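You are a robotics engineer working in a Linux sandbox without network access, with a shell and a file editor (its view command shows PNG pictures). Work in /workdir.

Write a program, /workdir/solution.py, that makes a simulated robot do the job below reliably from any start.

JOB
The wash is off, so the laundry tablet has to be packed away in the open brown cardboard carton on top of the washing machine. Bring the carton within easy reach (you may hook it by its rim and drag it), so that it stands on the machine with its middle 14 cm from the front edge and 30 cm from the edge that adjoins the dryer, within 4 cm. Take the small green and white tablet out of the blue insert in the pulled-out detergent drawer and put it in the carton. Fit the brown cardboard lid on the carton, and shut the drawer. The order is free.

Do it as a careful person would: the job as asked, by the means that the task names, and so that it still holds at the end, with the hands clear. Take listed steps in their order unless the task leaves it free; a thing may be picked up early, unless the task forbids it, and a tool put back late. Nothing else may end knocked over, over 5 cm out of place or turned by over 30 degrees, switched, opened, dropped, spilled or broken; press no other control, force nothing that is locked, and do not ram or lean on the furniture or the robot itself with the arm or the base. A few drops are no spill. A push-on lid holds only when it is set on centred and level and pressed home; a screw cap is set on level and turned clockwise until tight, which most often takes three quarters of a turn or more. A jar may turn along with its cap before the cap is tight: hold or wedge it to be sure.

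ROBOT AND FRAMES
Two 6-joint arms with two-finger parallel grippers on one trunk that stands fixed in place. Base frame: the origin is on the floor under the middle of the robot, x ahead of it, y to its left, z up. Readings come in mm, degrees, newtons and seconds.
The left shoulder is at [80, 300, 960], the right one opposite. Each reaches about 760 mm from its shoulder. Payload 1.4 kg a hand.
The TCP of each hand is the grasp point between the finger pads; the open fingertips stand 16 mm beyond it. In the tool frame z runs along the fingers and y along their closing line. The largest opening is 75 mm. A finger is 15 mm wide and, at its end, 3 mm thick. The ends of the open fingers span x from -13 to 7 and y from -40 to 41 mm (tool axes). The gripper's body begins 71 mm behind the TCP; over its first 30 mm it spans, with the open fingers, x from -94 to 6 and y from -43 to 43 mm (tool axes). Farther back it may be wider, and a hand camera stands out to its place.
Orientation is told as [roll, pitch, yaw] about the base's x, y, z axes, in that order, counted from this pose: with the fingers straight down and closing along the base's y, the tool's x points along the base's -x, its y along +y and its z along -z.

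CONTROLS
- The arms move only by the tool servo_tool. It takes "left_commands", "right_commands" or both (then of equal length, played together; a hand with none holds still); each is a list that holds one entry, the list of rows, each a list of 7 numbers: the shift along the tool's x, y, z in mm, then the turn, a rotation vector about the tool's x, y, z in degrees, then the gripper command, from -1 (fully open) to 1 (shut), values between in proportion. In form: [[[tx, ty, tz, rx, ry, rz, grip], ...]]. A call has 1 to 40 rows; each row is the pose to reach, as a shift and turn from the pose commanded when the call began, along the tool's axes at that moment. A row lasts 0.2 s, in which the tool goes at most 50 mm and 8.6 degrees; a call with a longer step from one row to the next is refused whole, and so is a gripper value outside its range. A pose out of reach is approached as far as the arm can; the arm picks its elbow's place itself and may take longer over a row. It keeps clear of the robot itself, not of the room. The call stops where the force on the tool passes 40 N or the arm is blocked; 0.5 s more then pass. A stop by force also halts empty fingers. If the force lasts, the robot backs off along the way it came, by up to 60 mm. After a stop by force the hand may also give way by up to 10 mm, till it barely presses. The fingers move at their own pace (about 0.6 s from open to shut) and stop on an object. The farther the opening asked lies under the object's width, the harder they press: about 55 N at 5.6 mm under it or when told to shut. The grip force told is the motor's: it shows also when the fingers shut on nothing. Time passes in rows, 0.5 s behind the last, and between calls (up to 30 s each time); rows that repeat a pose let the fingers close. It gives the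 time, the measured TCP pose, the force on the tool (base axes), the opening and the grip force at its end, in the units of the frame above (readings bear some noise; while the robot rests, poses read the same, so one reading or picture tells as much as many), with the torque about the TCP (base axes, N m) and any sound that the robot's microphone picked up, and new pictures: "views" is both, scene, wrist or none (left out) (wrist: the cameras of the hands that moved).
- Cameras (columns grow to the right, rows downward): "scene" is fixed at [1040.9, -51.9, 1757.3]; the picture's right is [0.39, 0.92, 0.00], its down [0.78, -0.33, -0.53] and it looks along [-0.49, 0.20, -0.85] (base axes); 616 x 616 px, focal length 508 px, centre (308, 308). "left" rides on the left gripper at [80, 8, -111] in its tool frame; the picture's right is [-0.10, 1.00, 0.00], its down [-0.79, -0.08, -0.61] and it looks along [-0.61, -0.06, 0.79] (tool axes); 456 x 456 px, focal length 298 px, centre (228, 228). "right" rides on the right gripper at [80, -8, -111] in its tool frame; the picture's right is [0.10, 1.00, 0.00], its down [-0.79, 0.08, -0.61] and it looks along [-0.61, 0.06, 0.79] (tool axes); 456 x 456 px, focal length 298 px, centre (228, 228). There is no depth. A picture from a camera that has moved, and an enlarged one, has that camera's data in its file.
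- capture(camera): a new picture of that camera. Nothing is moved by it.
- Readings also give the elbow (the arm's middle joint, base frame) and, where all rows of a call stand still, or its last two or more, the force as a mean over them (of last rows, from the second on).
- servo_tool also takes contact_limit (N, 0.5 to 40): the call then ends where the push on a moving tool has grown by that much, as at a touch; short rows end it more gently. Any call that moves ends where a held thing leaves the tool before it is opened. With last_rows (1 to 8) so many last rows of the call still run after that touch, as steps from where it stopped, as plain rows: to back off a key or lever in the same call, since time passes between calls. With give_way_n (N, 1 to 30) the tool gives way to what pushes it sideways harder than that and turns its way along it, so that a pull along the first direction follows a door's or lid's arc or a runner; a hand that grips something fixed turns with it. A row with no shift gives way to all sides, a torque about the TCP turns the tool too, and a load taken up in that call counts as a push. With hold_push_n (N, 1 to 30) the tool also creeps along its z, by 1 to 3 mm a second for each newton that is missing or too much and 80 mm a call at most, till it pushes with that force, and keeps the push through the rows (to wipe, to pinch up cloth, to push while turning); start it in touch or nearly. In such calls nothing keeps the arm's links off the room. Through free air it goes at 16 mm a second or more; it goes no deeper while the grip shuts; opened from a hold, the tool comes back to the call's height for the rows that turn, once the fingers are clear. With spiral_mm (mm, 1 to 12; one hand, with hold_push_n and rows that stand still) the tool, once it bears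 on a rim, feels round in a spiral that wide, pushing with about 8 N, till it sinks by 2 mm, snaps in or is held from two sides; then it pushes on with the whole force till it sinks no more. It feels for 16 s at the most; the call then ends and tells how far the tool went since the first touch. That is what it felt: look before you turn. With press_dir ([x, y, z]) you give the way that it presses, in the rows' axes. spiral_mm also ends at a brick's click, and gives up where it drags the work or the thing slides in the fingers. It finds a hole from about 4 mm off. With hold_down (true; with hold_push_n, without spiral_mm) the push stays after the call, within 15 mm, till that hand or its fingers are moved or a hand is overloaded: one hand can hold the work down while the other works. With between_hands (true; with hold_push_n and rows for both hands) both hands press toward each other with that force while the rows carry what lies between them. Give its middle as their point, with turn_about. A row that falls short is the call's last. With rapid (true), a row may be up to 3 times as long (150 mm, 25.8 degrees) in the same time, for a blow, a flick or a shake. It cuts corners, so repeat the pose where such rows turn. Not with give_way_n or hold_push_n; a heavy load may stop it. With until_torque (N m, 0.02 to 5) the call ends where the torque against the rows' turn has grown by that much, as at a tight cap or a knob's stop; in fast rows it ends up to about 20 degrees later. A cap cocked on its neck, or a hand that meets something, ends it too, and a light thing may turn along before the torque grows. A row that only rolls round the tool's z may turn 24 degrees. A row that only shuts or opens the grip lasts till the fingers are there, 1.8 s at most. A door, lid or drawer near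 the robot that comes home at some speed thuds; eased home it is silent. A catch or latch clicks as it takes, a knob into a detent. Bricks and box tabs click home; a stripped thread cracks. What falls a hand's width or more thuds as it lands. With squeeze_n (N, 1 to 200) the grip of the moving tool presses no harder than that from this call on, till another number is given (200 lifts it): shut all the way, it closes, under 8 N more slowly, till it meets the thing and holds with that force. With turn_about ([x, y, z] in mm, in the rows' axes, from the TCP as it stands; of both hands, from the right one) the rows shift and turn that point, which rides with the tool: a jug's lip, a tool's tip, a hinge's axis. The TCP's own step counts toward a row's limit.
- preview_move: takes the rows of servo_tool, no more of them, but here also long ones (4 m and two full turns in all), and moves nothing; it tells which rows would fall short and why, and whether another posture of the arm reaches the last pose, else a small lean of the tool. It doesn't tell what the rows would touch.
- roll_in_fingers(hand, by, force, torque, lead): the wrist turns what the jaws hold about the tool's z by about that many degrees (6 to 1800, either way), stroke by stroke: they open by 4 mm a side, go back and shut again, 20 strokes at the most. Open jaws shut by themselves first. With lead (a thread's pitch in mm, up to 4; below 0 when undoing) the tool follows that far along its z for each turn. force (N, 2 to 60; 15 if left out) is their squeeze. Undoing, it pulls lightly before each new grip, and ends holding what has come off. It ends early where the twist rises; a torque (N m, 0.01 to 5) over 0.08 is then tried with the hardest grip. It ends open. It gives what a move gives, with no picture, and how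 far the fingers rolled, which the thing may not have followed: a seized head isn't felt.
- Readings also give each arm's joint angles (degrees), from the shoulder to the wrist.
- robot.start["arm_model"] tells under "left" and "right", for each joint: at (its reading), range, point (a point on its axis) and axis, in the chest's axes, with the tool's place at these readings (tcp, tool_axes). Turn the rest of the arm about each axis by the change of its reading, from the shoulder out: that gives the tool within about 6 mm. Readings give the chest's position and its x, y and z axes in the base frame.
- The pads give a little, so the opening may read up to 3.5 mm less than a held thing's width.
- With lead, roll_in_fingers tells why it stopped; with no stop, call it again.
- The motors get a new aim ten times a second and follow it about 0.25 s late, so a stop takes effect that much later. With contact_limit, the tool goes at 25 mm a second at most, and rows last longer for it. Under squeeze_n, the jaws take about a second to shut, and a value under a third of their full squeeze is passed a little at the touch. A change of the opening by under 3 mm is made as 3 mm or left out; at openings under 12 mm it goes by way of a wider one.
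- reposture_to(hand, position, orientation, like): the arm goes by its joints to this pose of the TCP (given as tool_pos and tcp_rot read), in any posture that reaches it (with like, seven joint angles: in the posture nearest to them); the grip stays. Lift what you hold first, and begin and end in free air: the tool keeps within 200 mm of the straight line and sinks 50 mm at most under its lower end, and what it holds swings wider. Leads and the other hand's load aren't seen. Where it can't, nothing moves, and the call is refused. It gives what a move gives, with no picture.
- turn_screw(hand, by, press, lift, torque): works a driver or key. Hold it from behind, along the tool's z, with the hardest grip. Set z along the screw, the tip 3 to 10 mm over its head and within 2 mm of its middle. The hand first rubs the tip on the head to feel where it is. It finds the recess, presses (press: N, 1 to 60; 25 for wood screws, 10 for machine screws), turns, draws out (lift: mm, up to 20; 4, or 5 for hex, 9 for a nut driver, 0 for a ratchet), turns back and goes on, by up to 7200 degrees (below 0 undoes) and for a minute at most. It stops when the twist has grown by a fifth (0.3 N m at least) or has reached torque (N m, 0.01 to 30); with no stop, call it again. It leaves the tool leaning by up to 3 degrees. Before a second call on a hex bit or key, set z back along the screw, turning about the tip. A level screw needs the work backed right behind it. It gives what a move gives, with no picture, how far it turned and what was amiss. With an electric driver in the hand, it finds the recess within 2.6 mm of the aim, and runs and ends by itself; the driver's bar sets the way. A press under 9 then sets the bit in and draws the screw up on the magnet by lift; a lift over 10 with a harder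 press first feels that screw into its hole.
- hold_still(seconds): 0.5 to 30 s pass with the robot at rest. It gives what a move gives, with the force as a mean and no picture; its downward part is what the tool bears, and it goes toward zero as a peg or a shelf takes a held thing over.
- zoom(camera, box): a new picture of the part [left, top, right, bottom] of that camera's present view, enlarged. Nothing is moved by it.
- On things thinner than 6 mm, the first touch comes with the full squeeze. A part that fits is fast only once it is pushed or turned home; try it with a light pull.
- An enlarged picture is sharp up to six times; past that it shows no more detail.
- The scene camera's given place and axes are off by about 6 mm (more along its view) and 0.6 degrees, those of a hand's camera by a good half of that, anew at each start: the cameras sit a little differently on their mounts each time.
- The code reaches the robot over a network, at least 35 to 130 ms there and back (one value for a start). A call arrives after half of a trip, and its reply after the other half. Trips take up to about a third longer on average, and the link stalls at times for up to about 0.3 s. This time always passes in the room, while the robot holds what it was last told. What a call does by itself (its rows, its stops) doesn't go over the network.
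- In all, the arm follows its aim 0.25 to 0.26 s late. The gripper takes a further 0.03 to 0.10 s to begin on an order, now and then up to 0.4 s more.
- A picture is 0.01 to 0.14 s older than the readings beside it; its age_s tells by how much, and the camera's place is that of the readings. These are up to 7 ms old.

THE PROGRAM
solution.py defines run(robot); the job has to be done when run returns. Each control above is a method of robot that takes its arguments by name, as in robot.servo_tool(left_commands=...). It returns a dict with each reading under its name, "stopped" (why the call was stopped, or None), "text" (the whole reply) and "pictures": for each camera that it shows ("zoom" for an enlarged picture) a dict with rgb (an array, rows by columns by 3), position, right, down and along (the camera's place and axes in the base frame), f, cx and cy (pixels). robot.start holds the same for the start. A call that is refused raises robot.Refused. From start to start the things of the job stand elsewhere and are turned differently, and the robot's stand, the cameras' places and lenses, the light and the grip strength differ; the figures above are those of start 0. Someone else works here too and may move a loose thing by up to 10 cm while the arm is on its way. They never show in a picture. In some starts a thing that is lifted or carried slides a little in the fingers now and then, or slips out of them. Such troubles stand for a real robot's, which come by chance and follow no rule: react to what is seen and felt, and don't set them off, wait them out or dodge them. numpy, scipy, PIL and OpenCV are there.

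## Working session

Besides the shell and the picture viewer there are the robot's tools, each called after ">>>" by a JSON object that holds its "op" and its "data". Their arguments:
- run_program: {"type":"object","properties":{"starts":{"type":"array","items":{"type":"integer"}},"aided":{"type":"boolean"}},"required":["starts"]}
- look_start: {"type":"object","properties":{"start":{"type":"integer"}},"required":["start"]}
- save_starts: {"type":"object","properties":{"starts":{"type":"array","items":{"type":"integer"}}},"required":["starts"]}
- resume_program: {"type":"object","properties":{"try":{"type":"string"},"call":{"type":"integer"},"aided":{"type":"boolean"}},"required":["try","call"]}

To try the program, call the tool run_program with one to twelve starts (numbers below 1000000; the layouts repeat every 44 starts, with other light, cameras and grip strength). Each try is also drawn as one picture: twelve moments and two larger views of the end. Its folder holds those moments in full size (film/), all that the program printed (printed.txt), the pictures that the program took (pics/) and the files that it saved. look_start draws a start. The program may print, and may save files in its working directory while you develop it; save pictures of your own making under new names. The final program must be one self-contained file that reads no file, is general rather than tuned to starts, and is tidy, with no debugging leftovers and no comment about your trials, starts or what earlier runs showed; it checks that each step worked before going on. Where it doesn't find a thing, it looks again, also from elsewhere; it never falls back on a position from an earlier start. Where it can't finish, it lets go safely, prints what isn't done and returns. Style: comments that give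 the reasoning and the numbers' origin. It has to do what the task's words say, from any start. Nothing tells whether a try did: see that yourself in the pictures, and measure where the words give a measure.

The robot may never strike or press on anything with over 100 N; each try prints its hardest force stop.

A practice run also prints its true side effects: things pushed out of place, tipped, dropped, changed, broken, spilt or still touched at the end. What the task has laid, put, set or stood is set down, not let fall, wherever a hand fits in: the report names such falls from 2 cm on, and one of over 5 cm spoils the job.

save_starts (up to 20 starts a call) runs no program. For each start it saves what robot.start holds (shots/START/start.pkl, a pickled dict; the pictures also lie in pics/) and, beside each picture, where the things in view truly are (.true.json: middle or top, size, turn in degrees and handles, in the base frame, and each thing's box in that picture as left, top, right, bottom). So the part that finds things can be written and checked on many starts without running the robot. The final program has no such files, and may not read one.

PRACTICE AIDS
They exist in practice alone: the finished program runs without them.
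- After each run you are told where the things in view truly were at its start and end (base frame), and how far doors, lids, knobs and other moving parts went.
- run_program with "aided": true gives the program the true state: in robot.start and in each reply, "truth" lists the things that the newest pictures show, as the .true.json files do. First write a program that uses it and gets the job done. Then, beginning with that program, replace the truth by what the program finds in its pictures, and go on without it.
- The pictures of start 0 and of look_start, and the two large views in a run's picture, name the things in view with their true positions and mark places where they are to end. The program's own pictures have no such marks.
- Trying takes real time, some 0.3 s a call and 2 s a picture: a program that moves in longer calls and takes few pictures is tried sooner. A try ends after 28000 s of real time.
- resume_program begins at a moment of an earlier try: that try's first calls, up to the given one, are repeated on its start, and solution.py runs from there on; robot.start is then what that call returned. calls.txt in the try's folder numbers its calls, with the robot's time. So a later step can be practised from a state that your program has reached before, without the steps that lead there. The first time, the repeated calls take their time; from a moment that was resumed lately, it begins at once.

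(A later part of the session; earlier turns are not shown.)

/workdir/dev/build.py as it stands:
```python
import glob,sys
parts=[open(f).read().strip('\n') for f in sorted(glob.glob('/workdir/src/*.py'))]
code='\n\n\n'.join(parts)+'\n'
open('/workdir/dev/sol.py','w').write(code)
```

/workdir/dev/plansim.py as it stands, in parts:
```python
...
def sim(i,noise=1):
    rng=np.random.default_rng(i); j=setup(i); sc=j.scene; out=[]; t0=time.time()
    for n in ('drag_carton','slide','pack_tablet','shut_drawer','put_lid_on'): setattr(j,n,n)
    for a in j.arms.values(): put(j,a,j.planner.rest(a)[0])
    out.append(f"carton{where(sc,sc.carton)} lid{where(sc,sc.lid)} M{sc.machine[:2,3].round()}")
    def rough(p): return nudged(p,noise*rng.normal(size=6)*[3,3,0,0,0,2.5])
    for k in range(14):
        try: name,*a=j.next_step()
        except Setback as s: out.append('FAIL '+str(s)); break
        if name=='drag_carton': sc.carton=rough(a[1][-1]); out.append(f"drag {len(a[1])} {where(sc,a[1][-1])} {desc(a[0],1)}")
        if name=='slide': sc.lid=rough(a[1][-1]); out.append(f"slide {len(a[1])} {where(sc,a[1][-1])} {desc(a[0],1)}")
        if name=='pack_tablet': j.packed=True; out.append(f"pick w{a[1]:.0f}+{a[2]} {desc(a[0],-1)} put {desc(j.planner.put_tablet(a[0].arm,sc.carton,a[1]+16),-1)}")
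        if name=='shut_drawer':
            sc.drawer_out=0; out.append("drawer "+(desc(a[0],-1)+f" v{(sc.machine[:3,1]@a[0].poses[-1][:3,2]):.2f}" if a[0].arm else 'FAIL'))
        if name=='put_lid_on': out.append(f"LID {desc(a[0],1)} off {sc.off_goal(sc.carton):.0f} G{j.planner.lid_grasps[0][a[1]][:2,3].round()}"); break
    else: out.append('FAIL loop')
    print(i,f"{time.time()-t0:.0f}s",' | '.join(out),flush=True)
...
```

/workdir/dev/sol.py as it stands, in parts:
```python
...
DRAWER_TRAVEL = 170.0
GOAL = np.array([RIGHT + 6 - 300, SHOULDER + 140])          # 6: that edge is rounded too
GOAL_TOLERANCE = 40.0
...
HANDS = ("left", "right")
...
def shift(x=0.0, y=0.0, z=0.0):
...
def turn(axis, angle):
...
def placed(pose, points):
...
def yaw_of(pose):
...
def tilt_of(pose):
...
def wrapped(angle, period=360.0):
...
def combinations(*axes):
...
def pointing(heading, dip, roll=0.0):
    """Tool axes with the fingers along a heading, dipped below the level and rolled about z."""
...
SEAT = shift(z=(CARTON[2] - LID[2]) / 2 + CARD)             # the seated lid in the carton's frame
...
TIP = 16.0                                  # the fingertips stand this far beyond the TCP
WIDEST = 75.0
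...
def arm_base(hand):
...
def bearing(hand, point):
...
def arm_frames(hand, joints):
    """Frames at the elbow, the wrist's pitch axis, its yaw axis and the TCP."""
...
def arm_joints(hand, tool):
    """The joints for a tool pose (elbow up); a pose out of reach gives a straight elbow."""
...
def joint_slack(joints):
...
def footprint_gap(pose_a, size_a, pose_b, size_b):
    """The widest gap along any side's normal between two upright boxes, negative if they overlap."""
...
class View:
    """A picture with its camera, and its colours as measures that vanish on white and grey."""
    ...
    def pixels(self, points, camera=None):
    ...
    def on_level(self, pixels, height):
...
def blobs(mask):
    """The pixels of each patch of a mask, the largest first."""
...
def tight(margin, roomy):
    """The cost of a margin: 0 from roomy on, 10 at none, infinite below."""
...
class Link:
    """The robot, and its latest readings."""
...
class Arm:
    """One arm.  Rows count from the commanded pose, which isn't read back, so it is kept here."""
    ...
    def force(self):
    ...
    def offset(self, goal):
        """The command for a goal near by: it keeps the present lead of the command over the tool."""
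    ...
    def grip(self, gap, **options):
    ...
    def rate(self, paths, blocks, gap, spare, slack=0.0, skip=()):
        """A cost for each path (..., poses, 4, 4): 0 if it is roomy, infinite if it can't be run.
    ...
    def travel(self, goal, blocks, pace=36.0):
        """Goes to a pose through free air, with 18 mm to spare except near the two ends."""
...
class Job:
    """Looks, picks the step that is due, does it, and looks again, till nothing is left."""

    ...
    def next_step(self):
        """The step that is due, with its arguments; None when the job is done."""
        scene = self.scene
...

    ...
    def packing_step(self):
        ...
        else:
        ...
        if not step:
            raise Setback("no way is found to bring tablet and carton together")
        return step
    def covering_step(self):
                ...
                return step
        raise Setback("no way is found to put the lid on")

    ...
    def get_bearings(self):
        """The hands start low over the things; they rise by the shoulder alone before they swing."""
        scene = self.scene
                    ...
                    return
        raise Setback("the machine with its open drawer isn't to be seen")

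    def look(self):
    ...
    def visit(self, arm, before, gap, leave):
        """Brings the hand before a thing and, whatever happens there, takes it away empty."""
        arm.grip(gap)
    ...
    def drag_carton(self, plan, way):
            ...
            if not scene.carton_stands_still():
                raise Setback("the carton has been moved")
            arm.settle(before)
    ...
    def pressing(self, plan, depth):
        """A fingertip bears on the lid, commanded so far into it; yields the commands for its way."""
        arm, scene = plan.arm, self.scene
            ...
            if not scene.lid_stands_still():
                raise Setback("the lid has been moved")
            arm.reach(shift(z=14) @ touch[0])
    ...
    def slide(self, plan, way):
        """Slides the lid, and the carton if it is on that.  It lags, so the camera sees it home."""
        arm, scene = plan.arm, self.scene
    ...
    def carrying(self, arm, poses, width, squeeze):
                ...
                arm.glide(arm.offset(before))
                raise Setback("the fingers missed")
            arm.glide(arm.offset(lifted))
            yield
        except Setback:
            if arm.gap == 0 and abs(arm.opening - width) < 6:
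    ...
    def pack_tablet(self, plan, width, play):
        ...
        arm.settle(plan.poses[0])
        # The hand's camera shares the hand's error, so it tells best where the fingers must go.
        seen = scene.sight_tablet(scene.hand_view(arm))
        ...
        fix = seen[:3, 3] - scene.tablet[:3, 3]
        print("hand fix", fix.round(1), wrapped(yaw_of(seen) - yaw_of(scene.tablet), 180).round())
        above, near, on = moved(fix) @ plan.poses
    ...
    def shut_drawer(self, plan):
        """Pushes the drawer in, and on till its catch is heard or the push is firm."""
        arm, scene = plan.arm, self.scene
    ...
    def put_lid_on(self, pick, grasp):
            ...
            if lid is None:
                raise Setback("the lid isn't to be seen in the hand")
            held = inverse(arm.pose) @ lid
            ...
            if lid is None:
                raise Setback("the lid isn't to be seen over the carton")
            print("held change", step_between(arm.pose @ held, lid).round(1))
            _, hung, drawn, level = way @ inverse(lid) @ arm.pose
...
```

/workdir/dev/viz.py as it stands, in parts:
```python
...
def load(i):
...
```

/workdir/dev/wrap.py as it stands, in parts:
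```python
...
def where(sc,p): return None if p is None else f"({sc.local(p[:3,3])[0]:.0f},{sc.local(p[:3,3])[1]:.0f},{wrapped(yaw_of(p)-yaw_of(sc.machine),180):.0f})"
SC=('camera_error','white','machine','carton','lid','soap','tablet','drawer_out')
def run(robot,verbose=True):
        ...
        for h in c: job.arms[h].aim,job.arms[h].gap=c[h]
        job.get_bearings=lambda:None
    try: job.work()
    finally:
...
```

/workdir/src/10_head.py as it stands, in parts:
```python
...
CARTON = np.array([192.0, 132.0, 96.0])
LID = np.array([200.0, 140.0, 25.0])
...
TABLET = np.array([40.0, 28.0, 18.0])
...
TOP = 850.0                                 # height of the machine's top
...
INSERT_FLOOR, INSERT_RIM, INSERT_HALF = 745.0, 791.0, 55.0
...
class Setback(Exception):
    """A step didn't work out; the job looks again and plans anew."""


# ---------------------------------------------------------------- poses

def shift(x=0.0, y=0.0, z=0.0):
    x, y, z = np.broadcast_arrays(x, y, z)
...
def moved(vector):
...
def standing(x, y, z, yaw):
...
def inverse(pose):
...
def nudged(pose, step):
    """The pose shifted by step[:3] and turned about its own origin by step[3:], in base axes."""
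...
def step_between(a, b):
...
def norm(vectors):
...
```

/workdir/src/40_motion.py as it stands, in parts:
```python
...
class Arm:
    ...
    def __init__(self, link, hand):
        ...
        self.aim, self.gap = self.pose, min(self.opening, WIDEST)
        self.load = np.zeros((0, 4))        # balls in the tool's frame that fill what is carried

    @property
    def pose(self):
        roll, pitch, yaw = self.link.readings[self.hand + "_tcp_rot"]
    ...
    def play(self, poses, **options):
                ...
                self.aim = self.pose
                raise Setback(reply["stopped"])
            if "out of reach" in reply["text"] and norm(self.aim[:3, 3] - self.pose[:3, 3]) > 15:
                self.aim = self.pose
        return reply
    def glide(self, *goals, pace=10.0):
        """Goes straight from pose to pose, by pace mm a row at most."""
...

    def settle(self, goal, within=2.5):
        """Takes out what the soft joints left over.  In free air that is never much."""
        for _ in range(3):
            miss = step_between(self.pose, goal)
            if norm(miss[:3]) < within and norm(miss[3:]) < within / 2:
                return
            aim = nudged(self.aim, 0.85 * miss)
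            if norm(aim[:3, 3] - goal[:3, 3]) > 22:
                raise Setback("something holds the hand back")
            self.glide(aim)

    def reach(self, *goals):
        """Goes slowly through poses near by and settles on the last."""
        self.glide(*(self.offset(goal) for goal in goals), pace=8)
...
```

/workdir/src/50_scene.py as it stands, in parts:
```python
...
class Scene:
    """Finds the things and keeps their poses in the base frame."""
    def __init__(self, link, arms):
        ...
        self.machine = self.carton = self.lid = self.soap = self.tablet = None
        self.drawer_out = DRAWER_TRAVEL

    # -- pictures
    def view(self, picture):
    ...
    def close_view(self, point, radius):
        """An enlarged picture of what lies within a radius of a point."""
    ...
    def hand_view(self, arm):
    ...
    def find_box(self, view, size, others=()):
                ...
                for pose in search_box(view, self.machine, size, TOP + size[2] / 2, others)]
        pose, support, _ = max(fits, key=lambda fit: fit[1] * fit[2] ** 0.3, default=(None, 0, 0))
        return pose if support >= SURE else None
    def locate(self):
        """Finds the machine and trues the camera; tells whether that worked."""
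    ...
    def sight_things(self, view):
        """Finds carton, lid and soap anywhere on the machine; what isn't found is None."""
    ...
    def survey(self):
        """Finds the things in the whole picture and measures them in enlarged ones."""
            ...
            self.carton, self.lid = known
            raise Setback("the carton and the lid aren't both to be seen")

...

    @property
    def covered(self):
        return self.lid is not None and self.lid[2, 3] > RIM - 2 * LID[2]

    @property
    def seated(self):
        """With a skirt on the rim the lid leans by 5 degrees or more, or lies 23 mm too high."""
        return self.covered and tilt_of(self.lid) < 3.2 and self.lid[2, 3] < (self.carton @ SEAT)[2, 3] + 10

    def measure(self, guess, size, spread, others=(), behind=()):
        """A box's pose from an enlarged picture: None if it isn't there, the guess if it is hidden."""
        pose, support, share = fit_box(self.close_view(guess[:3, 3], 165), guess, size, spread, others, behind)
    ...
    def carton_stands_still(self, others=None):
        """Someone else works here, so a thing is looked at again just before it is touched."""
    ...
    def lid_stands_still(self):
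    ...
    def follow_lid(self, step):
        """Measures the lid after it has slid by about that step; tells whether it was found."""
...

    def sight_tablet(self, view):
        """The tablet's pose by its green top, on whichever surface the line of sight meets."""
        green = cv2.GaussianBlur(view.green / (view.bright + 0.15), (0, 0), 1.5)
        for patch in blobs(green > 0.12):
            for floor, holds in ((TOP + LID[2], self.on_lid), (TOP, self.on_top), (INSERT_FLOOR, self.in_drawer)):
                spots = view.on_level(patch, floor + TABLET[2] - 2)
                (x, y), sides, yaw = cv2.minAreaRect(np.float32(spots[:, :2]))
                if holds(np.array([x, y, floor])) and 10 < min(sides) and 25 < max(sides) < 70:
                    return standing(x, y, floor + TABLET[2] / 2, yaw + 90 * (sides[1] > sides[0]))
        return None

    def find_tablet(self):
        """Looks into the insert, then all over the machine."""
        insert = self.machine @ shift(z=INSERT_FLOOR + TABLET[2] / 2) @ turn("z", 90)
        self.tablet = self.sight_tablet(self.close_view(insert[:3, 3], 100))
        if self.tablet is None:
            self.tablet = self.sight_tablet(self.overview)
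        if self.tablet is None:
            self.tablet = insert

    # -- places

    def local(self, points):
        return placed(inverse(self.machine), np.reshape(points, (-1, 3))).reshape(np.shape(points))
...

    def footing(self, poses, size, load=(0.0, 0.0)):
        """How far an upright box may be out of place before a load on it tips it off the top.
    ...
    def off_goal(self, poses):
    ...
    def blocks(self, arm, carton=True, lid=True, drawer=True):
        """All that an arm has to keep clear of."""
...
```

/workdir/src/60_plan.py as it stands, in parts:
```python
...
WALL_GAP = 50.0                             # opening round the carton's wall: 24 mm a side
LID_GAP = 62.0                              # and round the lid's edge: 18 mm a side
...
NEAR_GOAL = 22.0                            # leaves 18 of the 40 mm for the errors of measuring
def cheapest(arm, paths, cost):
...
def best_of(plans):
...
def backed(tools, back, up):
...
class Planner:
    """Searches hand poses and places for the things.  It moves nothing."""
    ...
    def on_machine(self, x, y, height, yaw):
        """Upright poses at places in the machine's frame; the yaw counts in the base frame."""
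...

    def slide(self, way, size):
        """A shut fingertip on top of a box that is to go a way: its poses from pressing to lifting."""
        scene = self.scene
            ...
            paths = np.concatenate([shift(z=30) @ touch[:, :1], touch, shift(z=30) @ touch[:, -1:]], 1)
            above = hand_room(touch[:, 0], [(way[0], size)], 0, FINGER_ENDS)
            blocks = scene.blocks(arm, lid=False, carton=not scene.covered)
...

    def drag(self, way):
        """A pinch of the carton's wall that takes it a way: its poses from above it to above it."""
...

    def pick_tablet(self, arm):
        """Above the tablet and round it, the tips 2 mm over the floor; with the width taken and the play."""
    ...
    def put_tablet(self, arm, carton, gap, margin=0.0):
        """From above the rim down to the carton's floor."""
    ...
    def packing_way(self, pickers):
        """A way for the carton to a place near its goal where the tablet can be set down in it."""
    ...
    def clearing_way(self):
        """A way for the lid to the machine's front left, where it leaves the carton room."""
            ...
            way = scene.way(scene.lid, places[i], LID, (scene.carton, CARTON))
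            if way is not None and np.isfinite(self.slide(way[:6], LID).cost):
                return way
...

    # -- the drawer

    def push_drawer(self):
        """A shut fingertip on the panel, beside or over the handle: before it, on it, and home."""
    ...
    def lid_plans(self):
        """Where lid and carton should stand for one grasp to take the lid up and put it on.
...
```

View /tmp/p.png

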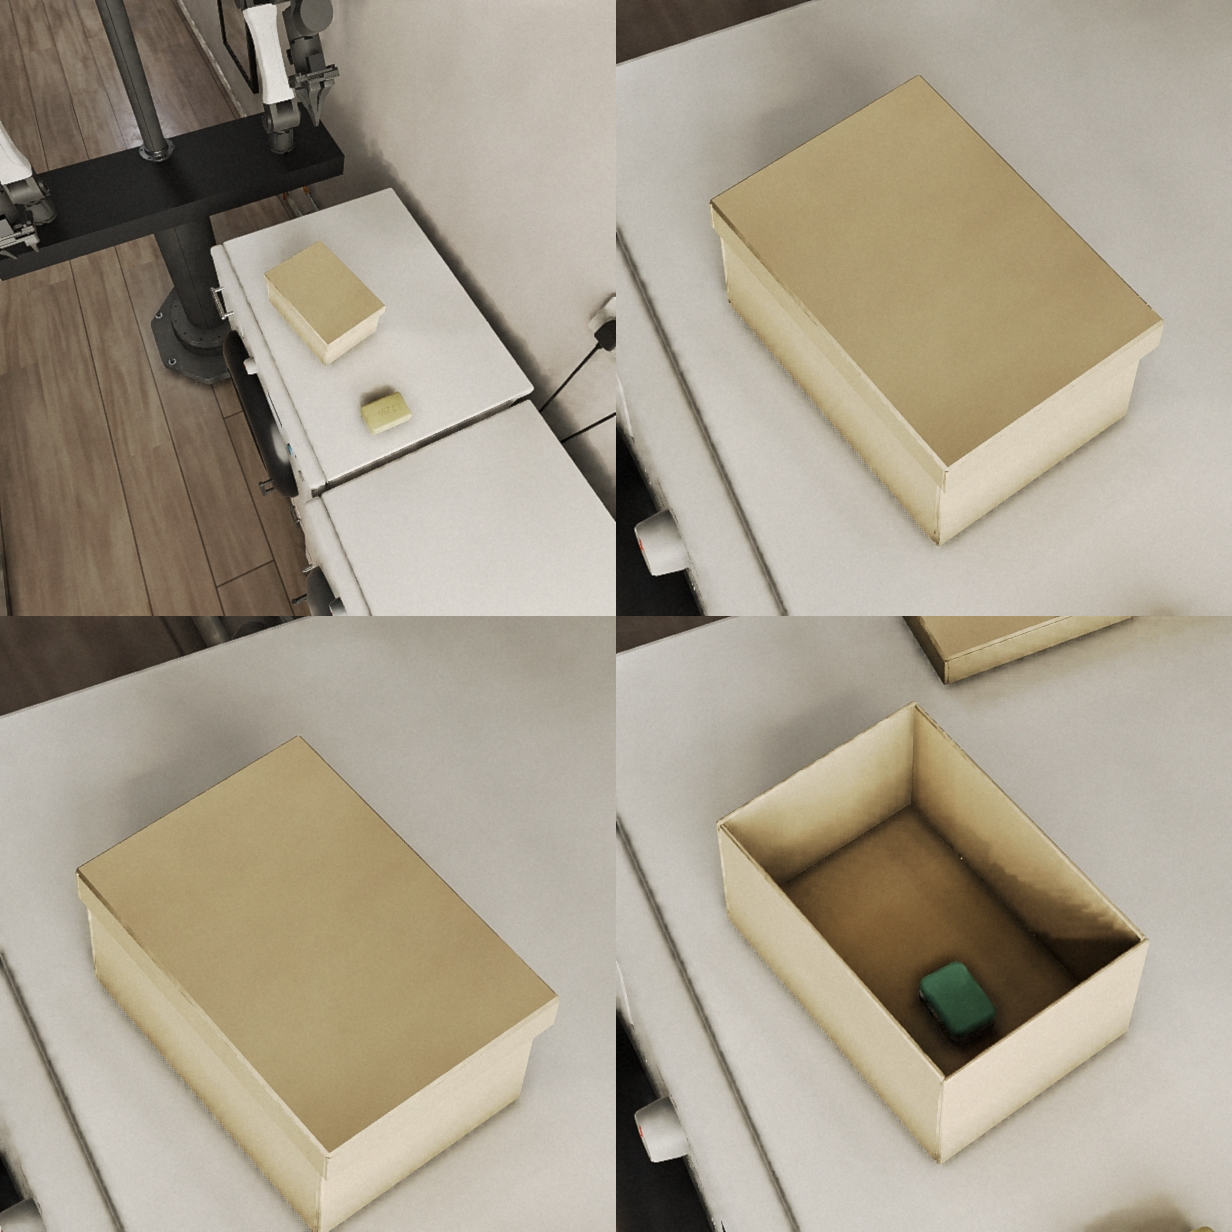

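```bash
cd /workdir && python3 - <<'E'
import re
def sub(f,a,b,n=1):
    s=open(f).read(); assert s.count(a)>=1,(f,a); open(f,'w').write(s.replace(a,b,n))
f='src/10_head.py'
sub(f,'''    """A step didn't work out; the job looks again and plans anew."""
''','''    """A step didn't work out; the job looks again and plans anew."""


class Unseen(Setback):
    """Something isn't to be seen; the arms make way for another look."""
''')
f='src/40_motion.py'
sub(f,'''        self.load = np.zeros((0, 4))        # balls in the tool's frame that fill what is carried
''','''        self.load = np.zeros((0, 4))        # balls in the tool's frame that fill what is carried
        self.trail = []                     # all poses commanded, to find the way back
        self.camera = inverse(self.pose) @ View(link.readings["pictures"][hand]).camera
''')
sub(f,'''                raise Setback(reply["stopped"])
''','''                raise Setback(reply["stopped"])
            self.trail += list(part)
''')
s=open(f).read()
a=s.index('    def settle(self'); b=s.index('    def reach(self')
s=s[:a]+'''    def settle(self, goal, within=2.5):
        """Takes out what the soft joints left over; far out and loaded they sag by up to 25 mm."""
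        for _ in range(3):
            miss = step_between(self.pose, goal)
            if norm(miss[:3]) < within and norm(miss[3:]) < within / 2:
                return
            aim = nudged(self.aim, 0.85 * miss)
            lead = aim[:3, 3] - goal[:3, 3]
            self.glide(moved(lead * (32 / max(norm(lead), 32) - 1)) @ aim)
        if norm(goal[:3, 3] - self.pose[:3, 3]) > 13:
            raise Setback("something holds the hand back")

'''+s[b:]
open(f,'w').write(s)

f='src/50_scene.py'
sub(f,'''        pose, support, _ = max(fits,''','''        fits = [fit for fit in fits if all(footprint_gap(fit[0], size, *box) > -12 for box in others)]
        pose, support, _ = max(fits,''')
sub(f,'''raise Setback("the carton and the lid aren't both to be seen")''','''raise Unseen("the carton and the lid aren't both to be seen")''')
s=open(f).read()
a=s.index('    def sight_tablet'); b=s.index('    # -- places')
s=s[:a]+'''    def sight_tablet(self, view):
        """The tablet's pose by its green top, on whichever surface the line of sight meets."""
        green = cv2.GaussianBlur(view.green / (view.bright + 0.15), (0, 0), 1.5)
        surfaces = ((TOP + LID[2], self.on_lid), (TOP, self.on_top), (INSERT_FLOOR, self.in_drawer))
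        for patch in blobs(green > 0.12):
            for floor, holds in surfaces:
                spots = view.on_level(patch, floor + TABLET[2] - 2)
                (x, y), sides, yaw = cv2.minAreaRect(np.float32(spots[:, :2]))
                if holds(np.array([x, y, floor])) and 10 < min(sides) and 25 < max(sides) < 70:
                    return standing(x, y, floor + TABLET[2] / 2, yaw + 90 * (sides[1] > sides[0]))
        return None

    def find_tablet(self, zoom):
        """Looks all over the machine, then closely; a tablet out of sight stays where it was seen."""
        seen = self.sight_tablet(self.overview)
        if zoom:
            closer = self.sight_tablet(self.close_view(self.insert if seen is None else seen[:3, 3], 100))
            seen = seen if closer is None else closer
        if seen is not None:
            self.tablet = seen

'''+s[b:]
s=s.replace('''    def local(self, points):''','''    @property
    def insert(self):
        return self.machine[:3, 3] + [0, 0, INSERT_FLOOR]

    @property
    def packed(self):
        if self.tablet is None:
            return False
        return (np.abs((inverse(self.carton) @ self.tablet)[:3, 3]) < CARTON / 2).all()

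    def local(self, points):''')
open(f,'w').write(s)
E
grep -n "packed" src/*.py dev/wrap.py dev/plansim.py
```

```text
src/50_scene.py:215:    def packed(self):
src/70_job.py:18:        self.packed = self.pressed = False
src/70_job.py:25:        if not self.packed:
src/70_job.py:133:        if not self.packed:
src/70_job.py:248:            self.packed = abs(arm.opening - width) < 6
dev/wrap.py:44:        e=' '.join(f"{k}{err(getattr(sc,k),P.T.get(k))}" for k in ('carton','lid','tablet') if k in P.T and not(k=='tablet' and job.packed))
dev/plansim.py:31:        if name=='pack_tablet': j.packed=True; out.append(f"pick w{a[1]:.0f}+{a[2]} {desc(a[0],-1)} put {desc(j.planner.put_tablet(a[0].arm,sc.carton,a[1]+16),-1)}")
```

```bash
cd /workdir && python3 - <<'E'
def sub(f,a,b,n=1):
    s=open(f).read(); assert s.count(a)>=1,(f,a); open(f,'w').write(s.replace(a,b,n))
f='src/50_scene.py'
sub(f,'''    @property
    def packed(self):
        if self.tablet is None:
            return False
        return (np.abs((inverse(self.carton) @ self.tablet)[:3, 3]) < CARTON / 2).all()

''','')
sub(f,'''        if seen is not None:
            self.tablet = seen

''','''        self.note_tablet(seen)

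    def note_tablet(self, seen):
        if seen is not None:
            self.tablet = seen
            self.packed = (np.abs((inverse(self.carton) @ seen)[:3, 3]) < CARTON / 2).all()

''')
sub(f,'''    def find_tablet(self, zoom):''','''    def find_tablet(self):''')
sub(f,'''        if zoom:
''','''        if seen is not None or not self.packed:
''')
sub(f,'''        self.drawer_out = DRAWER_TRAVEL
''','''        self.drawer_out, self.packed = DRAWER_TRAVEL, False
''')
f='src/60_plan.py'
sub(f,'''    def pick_tablet(self, arm):''','''    def peek(self, point):
        """A pose from which a hand's camera looks down on a point, as steeply as the arm allows."""
        plans = []
        for arm in self.arms:
            back, aside, height, dip, roll = combinations(np.arange(0, 201, 40), (-60, 0, 60), (170, 230, 290),
                                                          np.arange(30, 121, 15), (0, 60, -60, 100, -100))
            frame = moved(point) @ turn("z", bearing(arm.hand, point))
            tools = frame @ shift(-back, aside, height) @ pointing(0, dip, roll) @ moved(-arm.camera[:3, 3])
            sight = placed(inverse(tools @ arm.camera), [point])[:, 0]
            off_axis = np.degrees(np.arccos(sight[:, 2] / norm(sight)))
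            # The fingers fill the upper part of the picture.
            cost = 40 * np.hypot(back, aside) / height + tight(27 - off_axis, 12) + height / 100 + 20 * (sight[:, 1] < 0)
            tools, cost = tools[np.isfinite(cost), None], cost[np.isfinite(cost)]
            plans.append(cheapest(arm, tools, cost + arm.rate(tools, self.scene.blocks(arm), WIDEST, 25)))
        return best_of(plans)

    def pick_tablet(self, arm):''')
E
cat > src/70_job.py <<'E'
# ---------------------------------------------------------------- the job

CARD_SQUEEZE, LID_SQUEEZE, TABLET_SQUEEZE = 15.0, 22.0, 20.0    # N; gentle, yet well over the weights
# How far a fingertip is commanded into the lid; the soft arm presses with about 0.7 N for each mm.
RUB_DEPTH, SLIDE_DEPTH, HOME_DEPTH = 10.0, 12.0, 22.0
DRAWER_PUSH = 34.0                          # N; a catch takes 25 at the most, the joints' friction 8
MOST_STEPS, MOST_SETBACKS = 36, 12          # the job needs about 8 steps when all goes well


def within_reach(plan, what):
    if not np.isfinite(plan.cost):
        raise Setback(f"neither hand can reach {what}")
    return plan


class Job:
    """Looks, picks the step that is due, does it, and looks again, till nothing is left."""

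    def __init__(self, robot):
        self.link = Link(robot)
        self.arms = {hand: Arm(self.link, hand) for hand in HANDS}
        self.scene = Scene(self.link, self.arms)
        self.planner = Planner(self.scene, self.arms)
        self.rests, self.stance = {}, 0
        self.ready = self.pressed = False

    # -- deciding

    def next_step(self):
        """The step that is due, with its arguments; None when the job is done."""
        scene = self.scene
        if not scene.packed:
            return (self.seek_tablet,) if scene.tablet is None else self.packing_step()
        if scene.drawer_out:
            return self.shut_drawer, within_reach(self.planner.push_drawer(), "the drawer")
        return self.closing_step() if scene.covered else self.covering_step()

    def as_far_as_can(self, action, way, plan_for):
        """A step for the whole way, else for its first part; the rest follows with a new grip."""
        for end in () if way is None else (len(way), 8, 6, 4):
            plan = plan_for(way[:end])
            if np.isfinite(plan.cost):
                return action, plan, way[:end]
        return None

    def carton_step(self, way):
        return self.as_far_as_can(self.drag_carton, way, self.planner.drag)

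    def lid_step(self, way):
        return self.as_far_as_can(self.slide_lid, way, self.planner.slide)

    def packing_step(self):
        scene, planner = self.scene, self.planner
        picks = [pick for pick in map(planner.pick_tablet, self.arms.values()) if np.isfinite(pick[0].cost)]
        # A lid far out is fetched first, since the carton at its goal may bar the way to it.
        if min(norm(scene.lid[:2, 3] - arm_base(hand)[:2]) for hand in HANDS) > 620:
            step = self.lid_step(planner.clearing_way())
            if step:
                return step
        costs = [plan.cost + planner.put_tablet(plan.arm, scene.carton, width + 16).cost for plan, width, _ in picks]
        if min(costs, default=np.inf) < np.inf:
            return (self.pack_tablet, *picks[np.argmin(costs)])
        step = picks and self.carton_step(planner.packing_way([(plan.arm, width + 16) for plan, width, _ in picks]))
        step = step or self.lid_step(planner.clearing_way())
        if not step:
            raise Setback("no way is found to bring tablet and carton together")
        return step

    def covering_step(self):
        scene = self.scene

        def carton_way(to, lid):
            return scene.way(scene.carton, to, CARTON, (lid, LID))

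        def lid_way(to, carton):
            return scene.way(scene.lid, to, LID, (carton, CARTON))

        for pick, grasp, lid, carton in itertools.islice(self.planner.lid_plans(), 150):
            # Where both have to move, one goes first, past the other, which must then have a way too.
            step = None
            if lid is None and carton is None:
                step = self.put_lid_on, pick, grasp
            elif lid is not None and (carton is None or carton_way(carton, lid) is not None):
                step = self.lid_step(lid_way(lid, scene.carton))
            if not step and carton is not None and (lid is None or lid_way(lid, carton) is not None):
                step = self.carton_step(carton_way(carton, scene.lid))
            if step:
                return step
        raise Setback("no way is found to put the lid on")

    def closing_step(self):
        scene, planner = self.scene, self.planner
        seat = scene.carton @ SEAT
        if not scene.seated:
            # A skirt rests on the rim where the lid is high; drawn that way, it drops over it.
            way = -scene.lid[:2, 2] * 10 if tilt_of(scene.lid) > 3.2 else seat[:2, 3] - scene.lid[:2, 3]
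            length = 22 + max((seat[:2, 3] - scene.lid[:2, 3]) @ way / norm(way), 0)
            ends = moved(np.outer((0, 0.5, 1), [*(length * way / norm(way)), 0])) @ scene.lid
            return self.rub_lid, within_reach(planner.slide(ends), "the lid")
        if scene.off_goal(seat) > NEAR_GOAL:
            goal = planner.on_machine(*GOAL[:, None], seat[2, 3], yaw_of(seat))[0]
            step = self.lid_step(scene.way(seat, goal, LID, None))
            if step:
                return step
        if not self.pressed:
            return self.press_lid, within_reach(planner.slide(seat[None]), "the lid")
        return None

    # -- between the steps

    def stand_back(self):
        """Folds the arms away, out of the camera's sight; another stance gives it another view."""
        for arm in self.arms.values():
            if arm.hand not in self.rests:
                self.rests[arm.hand] = self.planner.rest(arm)
            rest = self.rests[arm.hand][3 * self.stance % len(self.rests[arm.hand])]
            if norm(step_between(arm.aim, rest)) > 1:
                arm.travel(rest, self.scene.blocks(arm))

    def get_bearings(self):
        """The hands start low over the things; they rise by the shoulder alone before they swing."""
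        scene = self.scene
        for arm in self.arms.values():
            joints = arm_joints(arm.hand, arm.aim)
            joints[1] = max(joints[1] - 14, -40)
            arm.glide(arm_frames(arm.hand, joints)[3], pace=25)
        if scene.locate():
            scene.sight_things(scene.overview)
            self.stand_back()
            self.ready = scene.locate()
        if not self.ready:
            raise Unseen("the machine with its open drawer isn't to be seen")

    @contextmanager
    def visit(self, arm, before, gap, leave):
        """Brings the hand before a thing and, whatever happens there, takes it away empty."""
        arm.grip(gap)
        arm.travel(before, self.scene.blocks(arm))
        try:
            yield
        finally:
            if arm.gap != gap:
                arm.grip(gap)
            arm.glide(leave(arm.aim), pace=15)

    # -- the steps

    def seek_tablet(self):
        """Where the scene camera can't see the tablet, a hand's camera looks from above."""
        scene = self.scene
        hidden = scene.overview.on_level(scene.overview.pixels(scene.carton[:3, 3] + [0, 0, 70]), TOP)
        places = [scene.insert, scene.carton[:3, 3] - [0, 0, 30], hidden, scene.insert + 45 * scene.machine[:3, 1]]
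        for place in places:
            plan = self.planner.peek(place)
            if np.isfinite(plan.cost):
                plan.arm.grip(WIDEST)
                plan.arm.travel(plan.poses[0], scene.blocks(plan.arm))
                scene.note_tablet(scene.sight_tablet(scene.hand_view(plan.arm)))
                if scene.tablet is not None:
                    return
        raise Unseen("the tablet isn't to be seen")

    def drag_carton(self, plan, way):
        arm, scene = plan.arm, self.scene
        before, on = plan.poses[:2]
        with self.visit(arm, before, WALL_GAP, lambda tool: backed(tool, 55, 14)):
            if not scene.carton_stands_still():
                raise Setback("the carton has been moved")
            arm.settle(before)
            arm.reach(on)
            arm.grip(0, squeeze_n=CARD_SQUEEZE)
            held = way @ inverse(way[0]) @ arm.pose
            scene.carton = way[-1]
            arm.glide(*(arm.offset(pose) for pose in held), pace=14)
            arm.settle(held[-1], within=4)

    @contextmanager
    def pressing(self, plan, depth):
        """A fingertip bears on the lid, commanded so far into it; yields the commands for its way."""
        arm, scene = plan.arm, self.scene
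        before, *touch, _ = plan.poses
        with self.visit(arm, before, 0, lambda tool: shift(z=depth + 34) @ tool):
            if not scene.lid_stands_still():
                raise Setback("the lid has been moved")
            arm.reach(shift(z=14) @ touch[0])
            commands = [shift(z=-depth) @ arm.offset(pose) for pose in touch]
            arm.glide(commands[0], pace=7)
            lead = arm.aim[:3, 3] - arm.pose[:3, 3]
            yield commands
            # The arm is still bent by the friction and would fling the lid on as the finger lifts.
            arm.glide(moved((arm.pose[:3, 3] + lead - arm.aim[:3, 3]) * [1, 1, 0]) @ arm.aim, pace=12)

    def slide_lid(self, plan, way):
        """Slides the lid, and the carton if it is on that.  It lags, so the camera sees it home."""
        arm, scene = plan.arm, self.scene
        self.pressed = False
        with self.pressing(plan, SLIDE_DEPTH) as commands:
            for _ in range(4):
                start = arm.pose[:3, 3]
                arm.glide(*commands, pace=12)
                if not scene.follow_lid((arm.pose[:3, 3] - start) * [0.95, 0.95, 0]):
                    break
                miss = (way[-1, :3, 3] - scene.lid[:3, 3]) * [1, 1, 0]
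                if not 5 < norm(miss) < 70:
                    break
                commands = [moved(miss) @ arm.aim]

    def rub_lid(self, plan):
        with self.pressing(plan, RUB_DEPTH) as commands:
            plan.arm.glide(*commands, pace=4)

    def press_lid(self, plan):
        with self.pressing(plan, HOME_DEPTH):
            self.pressed = True

    @contextmanager
    def carrying(self, arm, poses, width, squeeze):
        """Takes a thing by the poses (before, on, lifted); if its step fails, it goes back the same way."""
        before, on, lifted = poses
        gap = arm.gap
        arm.reach(on)
        mark = len(arm.trail) - 1
        try:
            arm.grip(0, squeeze_n=squeeze)
            if abs(arm.opening - width) > 7:
                raise Setback("the fingers missed")
            arm.glide(arm.offset(lifted))
            yield
        except Setback:
            if arm.gap == 0 and (arm.opening > 8 or len(arm.trail) < mark + 3):
                arm.glide(*arm.trail[mark:][::-1], pace=30)
                arm.grip(gap)
                arm.glide(arm.offset(before))
            raise
        finally:
            arm.load = arm.load[:0]

    def pack_tablet(self, plan, width, play):
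        arm, scene = plan.arm, self.scene
        expected, scene.tablet = scene.tablet, None
        arm.grip(width + play)
        arm.travel(plan.poses[0], scene.blocks(arm))
        arm.settle(plan.poses[0])
        # The hand's camera shares the hand's error, so it tells best where the fingers must go.
        seen = scene.sight_tablet(scene.hand_view(arm))
        if seen is None or norm(seen[:3, 3] - expected[:3, 3]) > 28:
            raise Setback("the tablet isn't where it was")
        fix = moved(seen[:3, 3] - expected[:3, 3])
        print("hand fix", fix[:2, 3].round(1), wrapped(yaw_of(seen) - yaw_of(expected), 180).round())
        above, near, on = fix @ plan.poses
        arm.reach(above, near)
        with self.carrying(arm, (above, on, above), width, TABLET_SQUEEZE):
            arm.load = np.array([[0, 0, TIP - 7, 20.0]])
            entry, *down = fix @ self.planner.put_tablet(arm, scene.carton, width + 16).poses
            arm.travel(entry, scene.blocks(arm), pace=28)
            if not scene.carton_stands_still():
                raise Setback("the carton has been moved")
            arm.settle(entry)
            arm.reach(*down)
            scene.packed = arm.opening > 8
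            arm.grip(width + 14)
            arm.glide(*(arm.offset(pose) for pose in [*down[-2::-1], entry]), pace=12)

    def shut_drawer(self, plan):
        """Pushes the drawer in, and on till its catch is heard or the push is firm."""
        arm, scene = plan.arm, self.scene
        before, *_, home = plan.poses
        inward = scene.machine[:3, 1]
        with self.visit(arm, before, 0, lambda tool: moved(-45 * inward) @ arm.offset(arm.pose)):
            arm.settle(before)
            at_home = arm.offset(home)
            arm.glide(at_home, pace=9)
            for _ in range(16):
                # The soft arm swerves under the push, so half of that is taken out at each step.
                swerve = step_between(arm.pose, home)
                swerve[:3] -= (swerve[:3] @ inward) * inward
                reply = arm.glide(moved(6 * inward) @ nudged(arm.aim, swerve / 2), pace=5)
                short = (home[:3, 3] - arm.pose[:3, 3]) @ inward
                if norm(arm.force) > DRAWER_PUSH or ("heard" in reply and short < 20):
                    break
            print("drawer", short.round(1), arm.force.round(1), reply.get("heard"))
            arm.glide(at_home)
            scene.drawer_out = 0 if short < 20 else short

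    def put_lid_on(self, pick, grasp):
        arm, scene = pick.arm, self.scene
        grasps, fittings, _ = self.planner.lid_grasps
        carton = [(scene.carton, CARTON)]
        self.pressed = False
        arm.grip(LID_GAP)
        arm.travel(pick.poses[0], scene.blocks(arm))
        if not scene.lid_stands_still():
            raise Setback("the lid has been moved")
        arm.settle(pick.poses[0])
        with self.carrying(arm, pick.poses, LID[2], LID_SQUEEZE):
            lid = scene.measure(arm.pose @ inverse(grasps[grasp]), LID, (9, 9, 12, 6, 6, 5), carton)
            if lid is None:
                raise Setback("the lid isn't to be seen in the hand")
            held = inverse(arm.pose) @ lid
            print("held", step_between(inverse(grasps[grasp]), held).round(1))
            if not scene.carton_stands_still([(lid, LID)]):
                raise Setback("the carton has been moved")
            # The load is taken thicker than it is, since the arm sags on its way.
            x, y = combinations(np.linspace(-82, 82, 8), np.linspace(-52, 52, 6))
            arm.load = np.insert(placed(held, np.stack([x, y, 0 * x], -1)), 3, 27, 1)
            ways = scene.carton @ turn("z", np.array([0, 180]))[:, None] @ fittings[grasp]
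            way = ways[np.argmax(joint_slack(arm_joints(arm.hand, ways @ inverse(held))).min(-1))]
            hover = way[0] @ inverse(held)
            arm.travel(shift(z=22) @ hover, scene.blocks(arm, lid=False), pace=25)
            arm.reach(hover)
            # The arm's error changes with its posture, so the lid is measured again where it counts.
            lid = scene.measure(arm.pose @ held, LID, (8, 8, 8, 2.5, 2.5, 2.5), behind=carton)
            if lid is None:
                raise Setback("the lid isn't to be seen over the carton")
            print("held change", step_between(arm.pose @ held, lid).round(1))
            _, hung, drawn, level = way @ inverse(lid) @ arm.pose
            arm.reach(shift(z=22) @ hung)
            arm.reach(hung)
            arm.reach(drawn)
            arm.reach(level)
            arm.grip(34)
            # The fingers slide out along the pull, so their friction keeps the far skirts in touch.
            pull = (way[2, :3, 3] - way[1, :3, 3]) * [1, 1, 0]
            away = pull / norm(pull) - arm.aim[:3, 2] * [1, 1, 0]
            arm.glide(moved(35 * away / norm(away)) @ arm.aim, pace=5)
            arm.glide(moved(40 * away / norm(away)) @ arm.aim, pace=15)
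            scene.carton = moved(0.7 * pull) @ scene.carton
            scene.lid = scene.carton @ shift(z=12) @ SEAT

    # -- all of it

    def advance(self):
        """Looks and does one step; tells whether there was one left."""
        scene = self.scene
        if not self.ready:
            self.get_bearings()
        self.stand_back()
        scene.survey()
        if not scene.covered:
            scene.find_tablet()
        step = self.next_step()
        if step is not None:
            action, *arguments = step
            action(*arguments)
        return step is not None

    def work(self):
        setbacks = 0
        for _ in range(MOST_STEPS):
            try:
                if not self.advance():
                    break
            except Setback as setback:
                print("Setback:", setback)
                setbacks += 1
                self.stance += isinstance(setback, Unseen)
                if setbacks == MOST_SETBACKS:
                    break
        else:
            self.stand_back()
        self.report()

    def report(self):
        scene = self.scene
        placed_well = scene.carton is not None and scene.off_goal(scene.carton) < GOAL_TOLERANCE
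        parts = (("the tablet isn't in the carton", scene.packed), ("the drawer isn't shut", not scene.drawer_out),
                 ("the lid isn't home", self.pressed and scene.seated), ("the carton isn't in its place", placed_well))
        missing = [words for words, done in parts if not done]
        print("Not done: " + "; ".join(missing) if missing else "Done.")


def run(robot):
    Job(robot).work()
E
python3 - <<'E'
def sub(f,a,b,n=1):
    s=open(f).read(); assert s.count(a)>=1,(f,a); open(f,'w').write(s.replace(a,b,n))
f='/workdir/src/60_plan.py'
s=open(f).read()
a=s.index('    def slide(self'); b=s.index('    def drag(self')
t=s[a:b].replace('way, size)','way)').replace('size[','LID[').replace(', size, load',', LID, load').replace('(way[0], size)','(way[0], LID)').replace('on top of a box that is to go a way','on the lid, which is to go a way')
s=s[:a]+t+s[b:]
s=s.replace('self.slide(way[:6], LID)','self.slide(way[:6])')
open(f,'w').write(s)
f='/workdir/dev/wrap.py'
sub(f,"job.packed","sc.packed")
sub(f,"'drawer_out')","'drawer_out','packed')")
sub(f,"        job.get_bearings=lambda:None\n","")
f='/workdir/dev/plansim.py'
sub(f,"j.packed=True","sc.packed=True")
sub(f,"'slide','pack","'slide_lid','pack")
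sub(f,"name=='slide'","name=='slide_lid'")
E
cd /workdir && python3 dev/build.py && cd dev && OMP_NUM_THREADS=1 python3 plansim.py '[0,2]'; grep -n "size" ../src/60_plan.py
```

```text
0 1s carton(340,452,-14) lid(-16,413,-89) M[404. -58.] | drag 11 (179,238,16) l c2 dip39 q[34, -16, 13] | pick w40+20 l c9 dip82 q[56, 6, -44] put l c7 dip58 q[31, -13, 66] | drawer r c6 dip30 q[-12, 49, -42] v0.87 | slide 11 (-67,430,-89) l c1 dip78 q[45, 0, -2] | LID r c16 dip12 q[-54, 25, -96] off 1 G[ 97. -56.]
2 0s carton(221,357,-37) lid(-35,415,-75) M[ 554. -108.] | slide 11 (-20,190,-75) l c1 dip65 q[37, -6, 13] | FAIL no way is found to bring tablet and carton together
14:    if not cost.size:
168:        blocks = [(pose @ shift(z=-12) if abs(pose[2, 3] + size[2] / 2 - floor) < 4 else pose, size)
169:                  for pose, size in scene.blocks(arm)]
```

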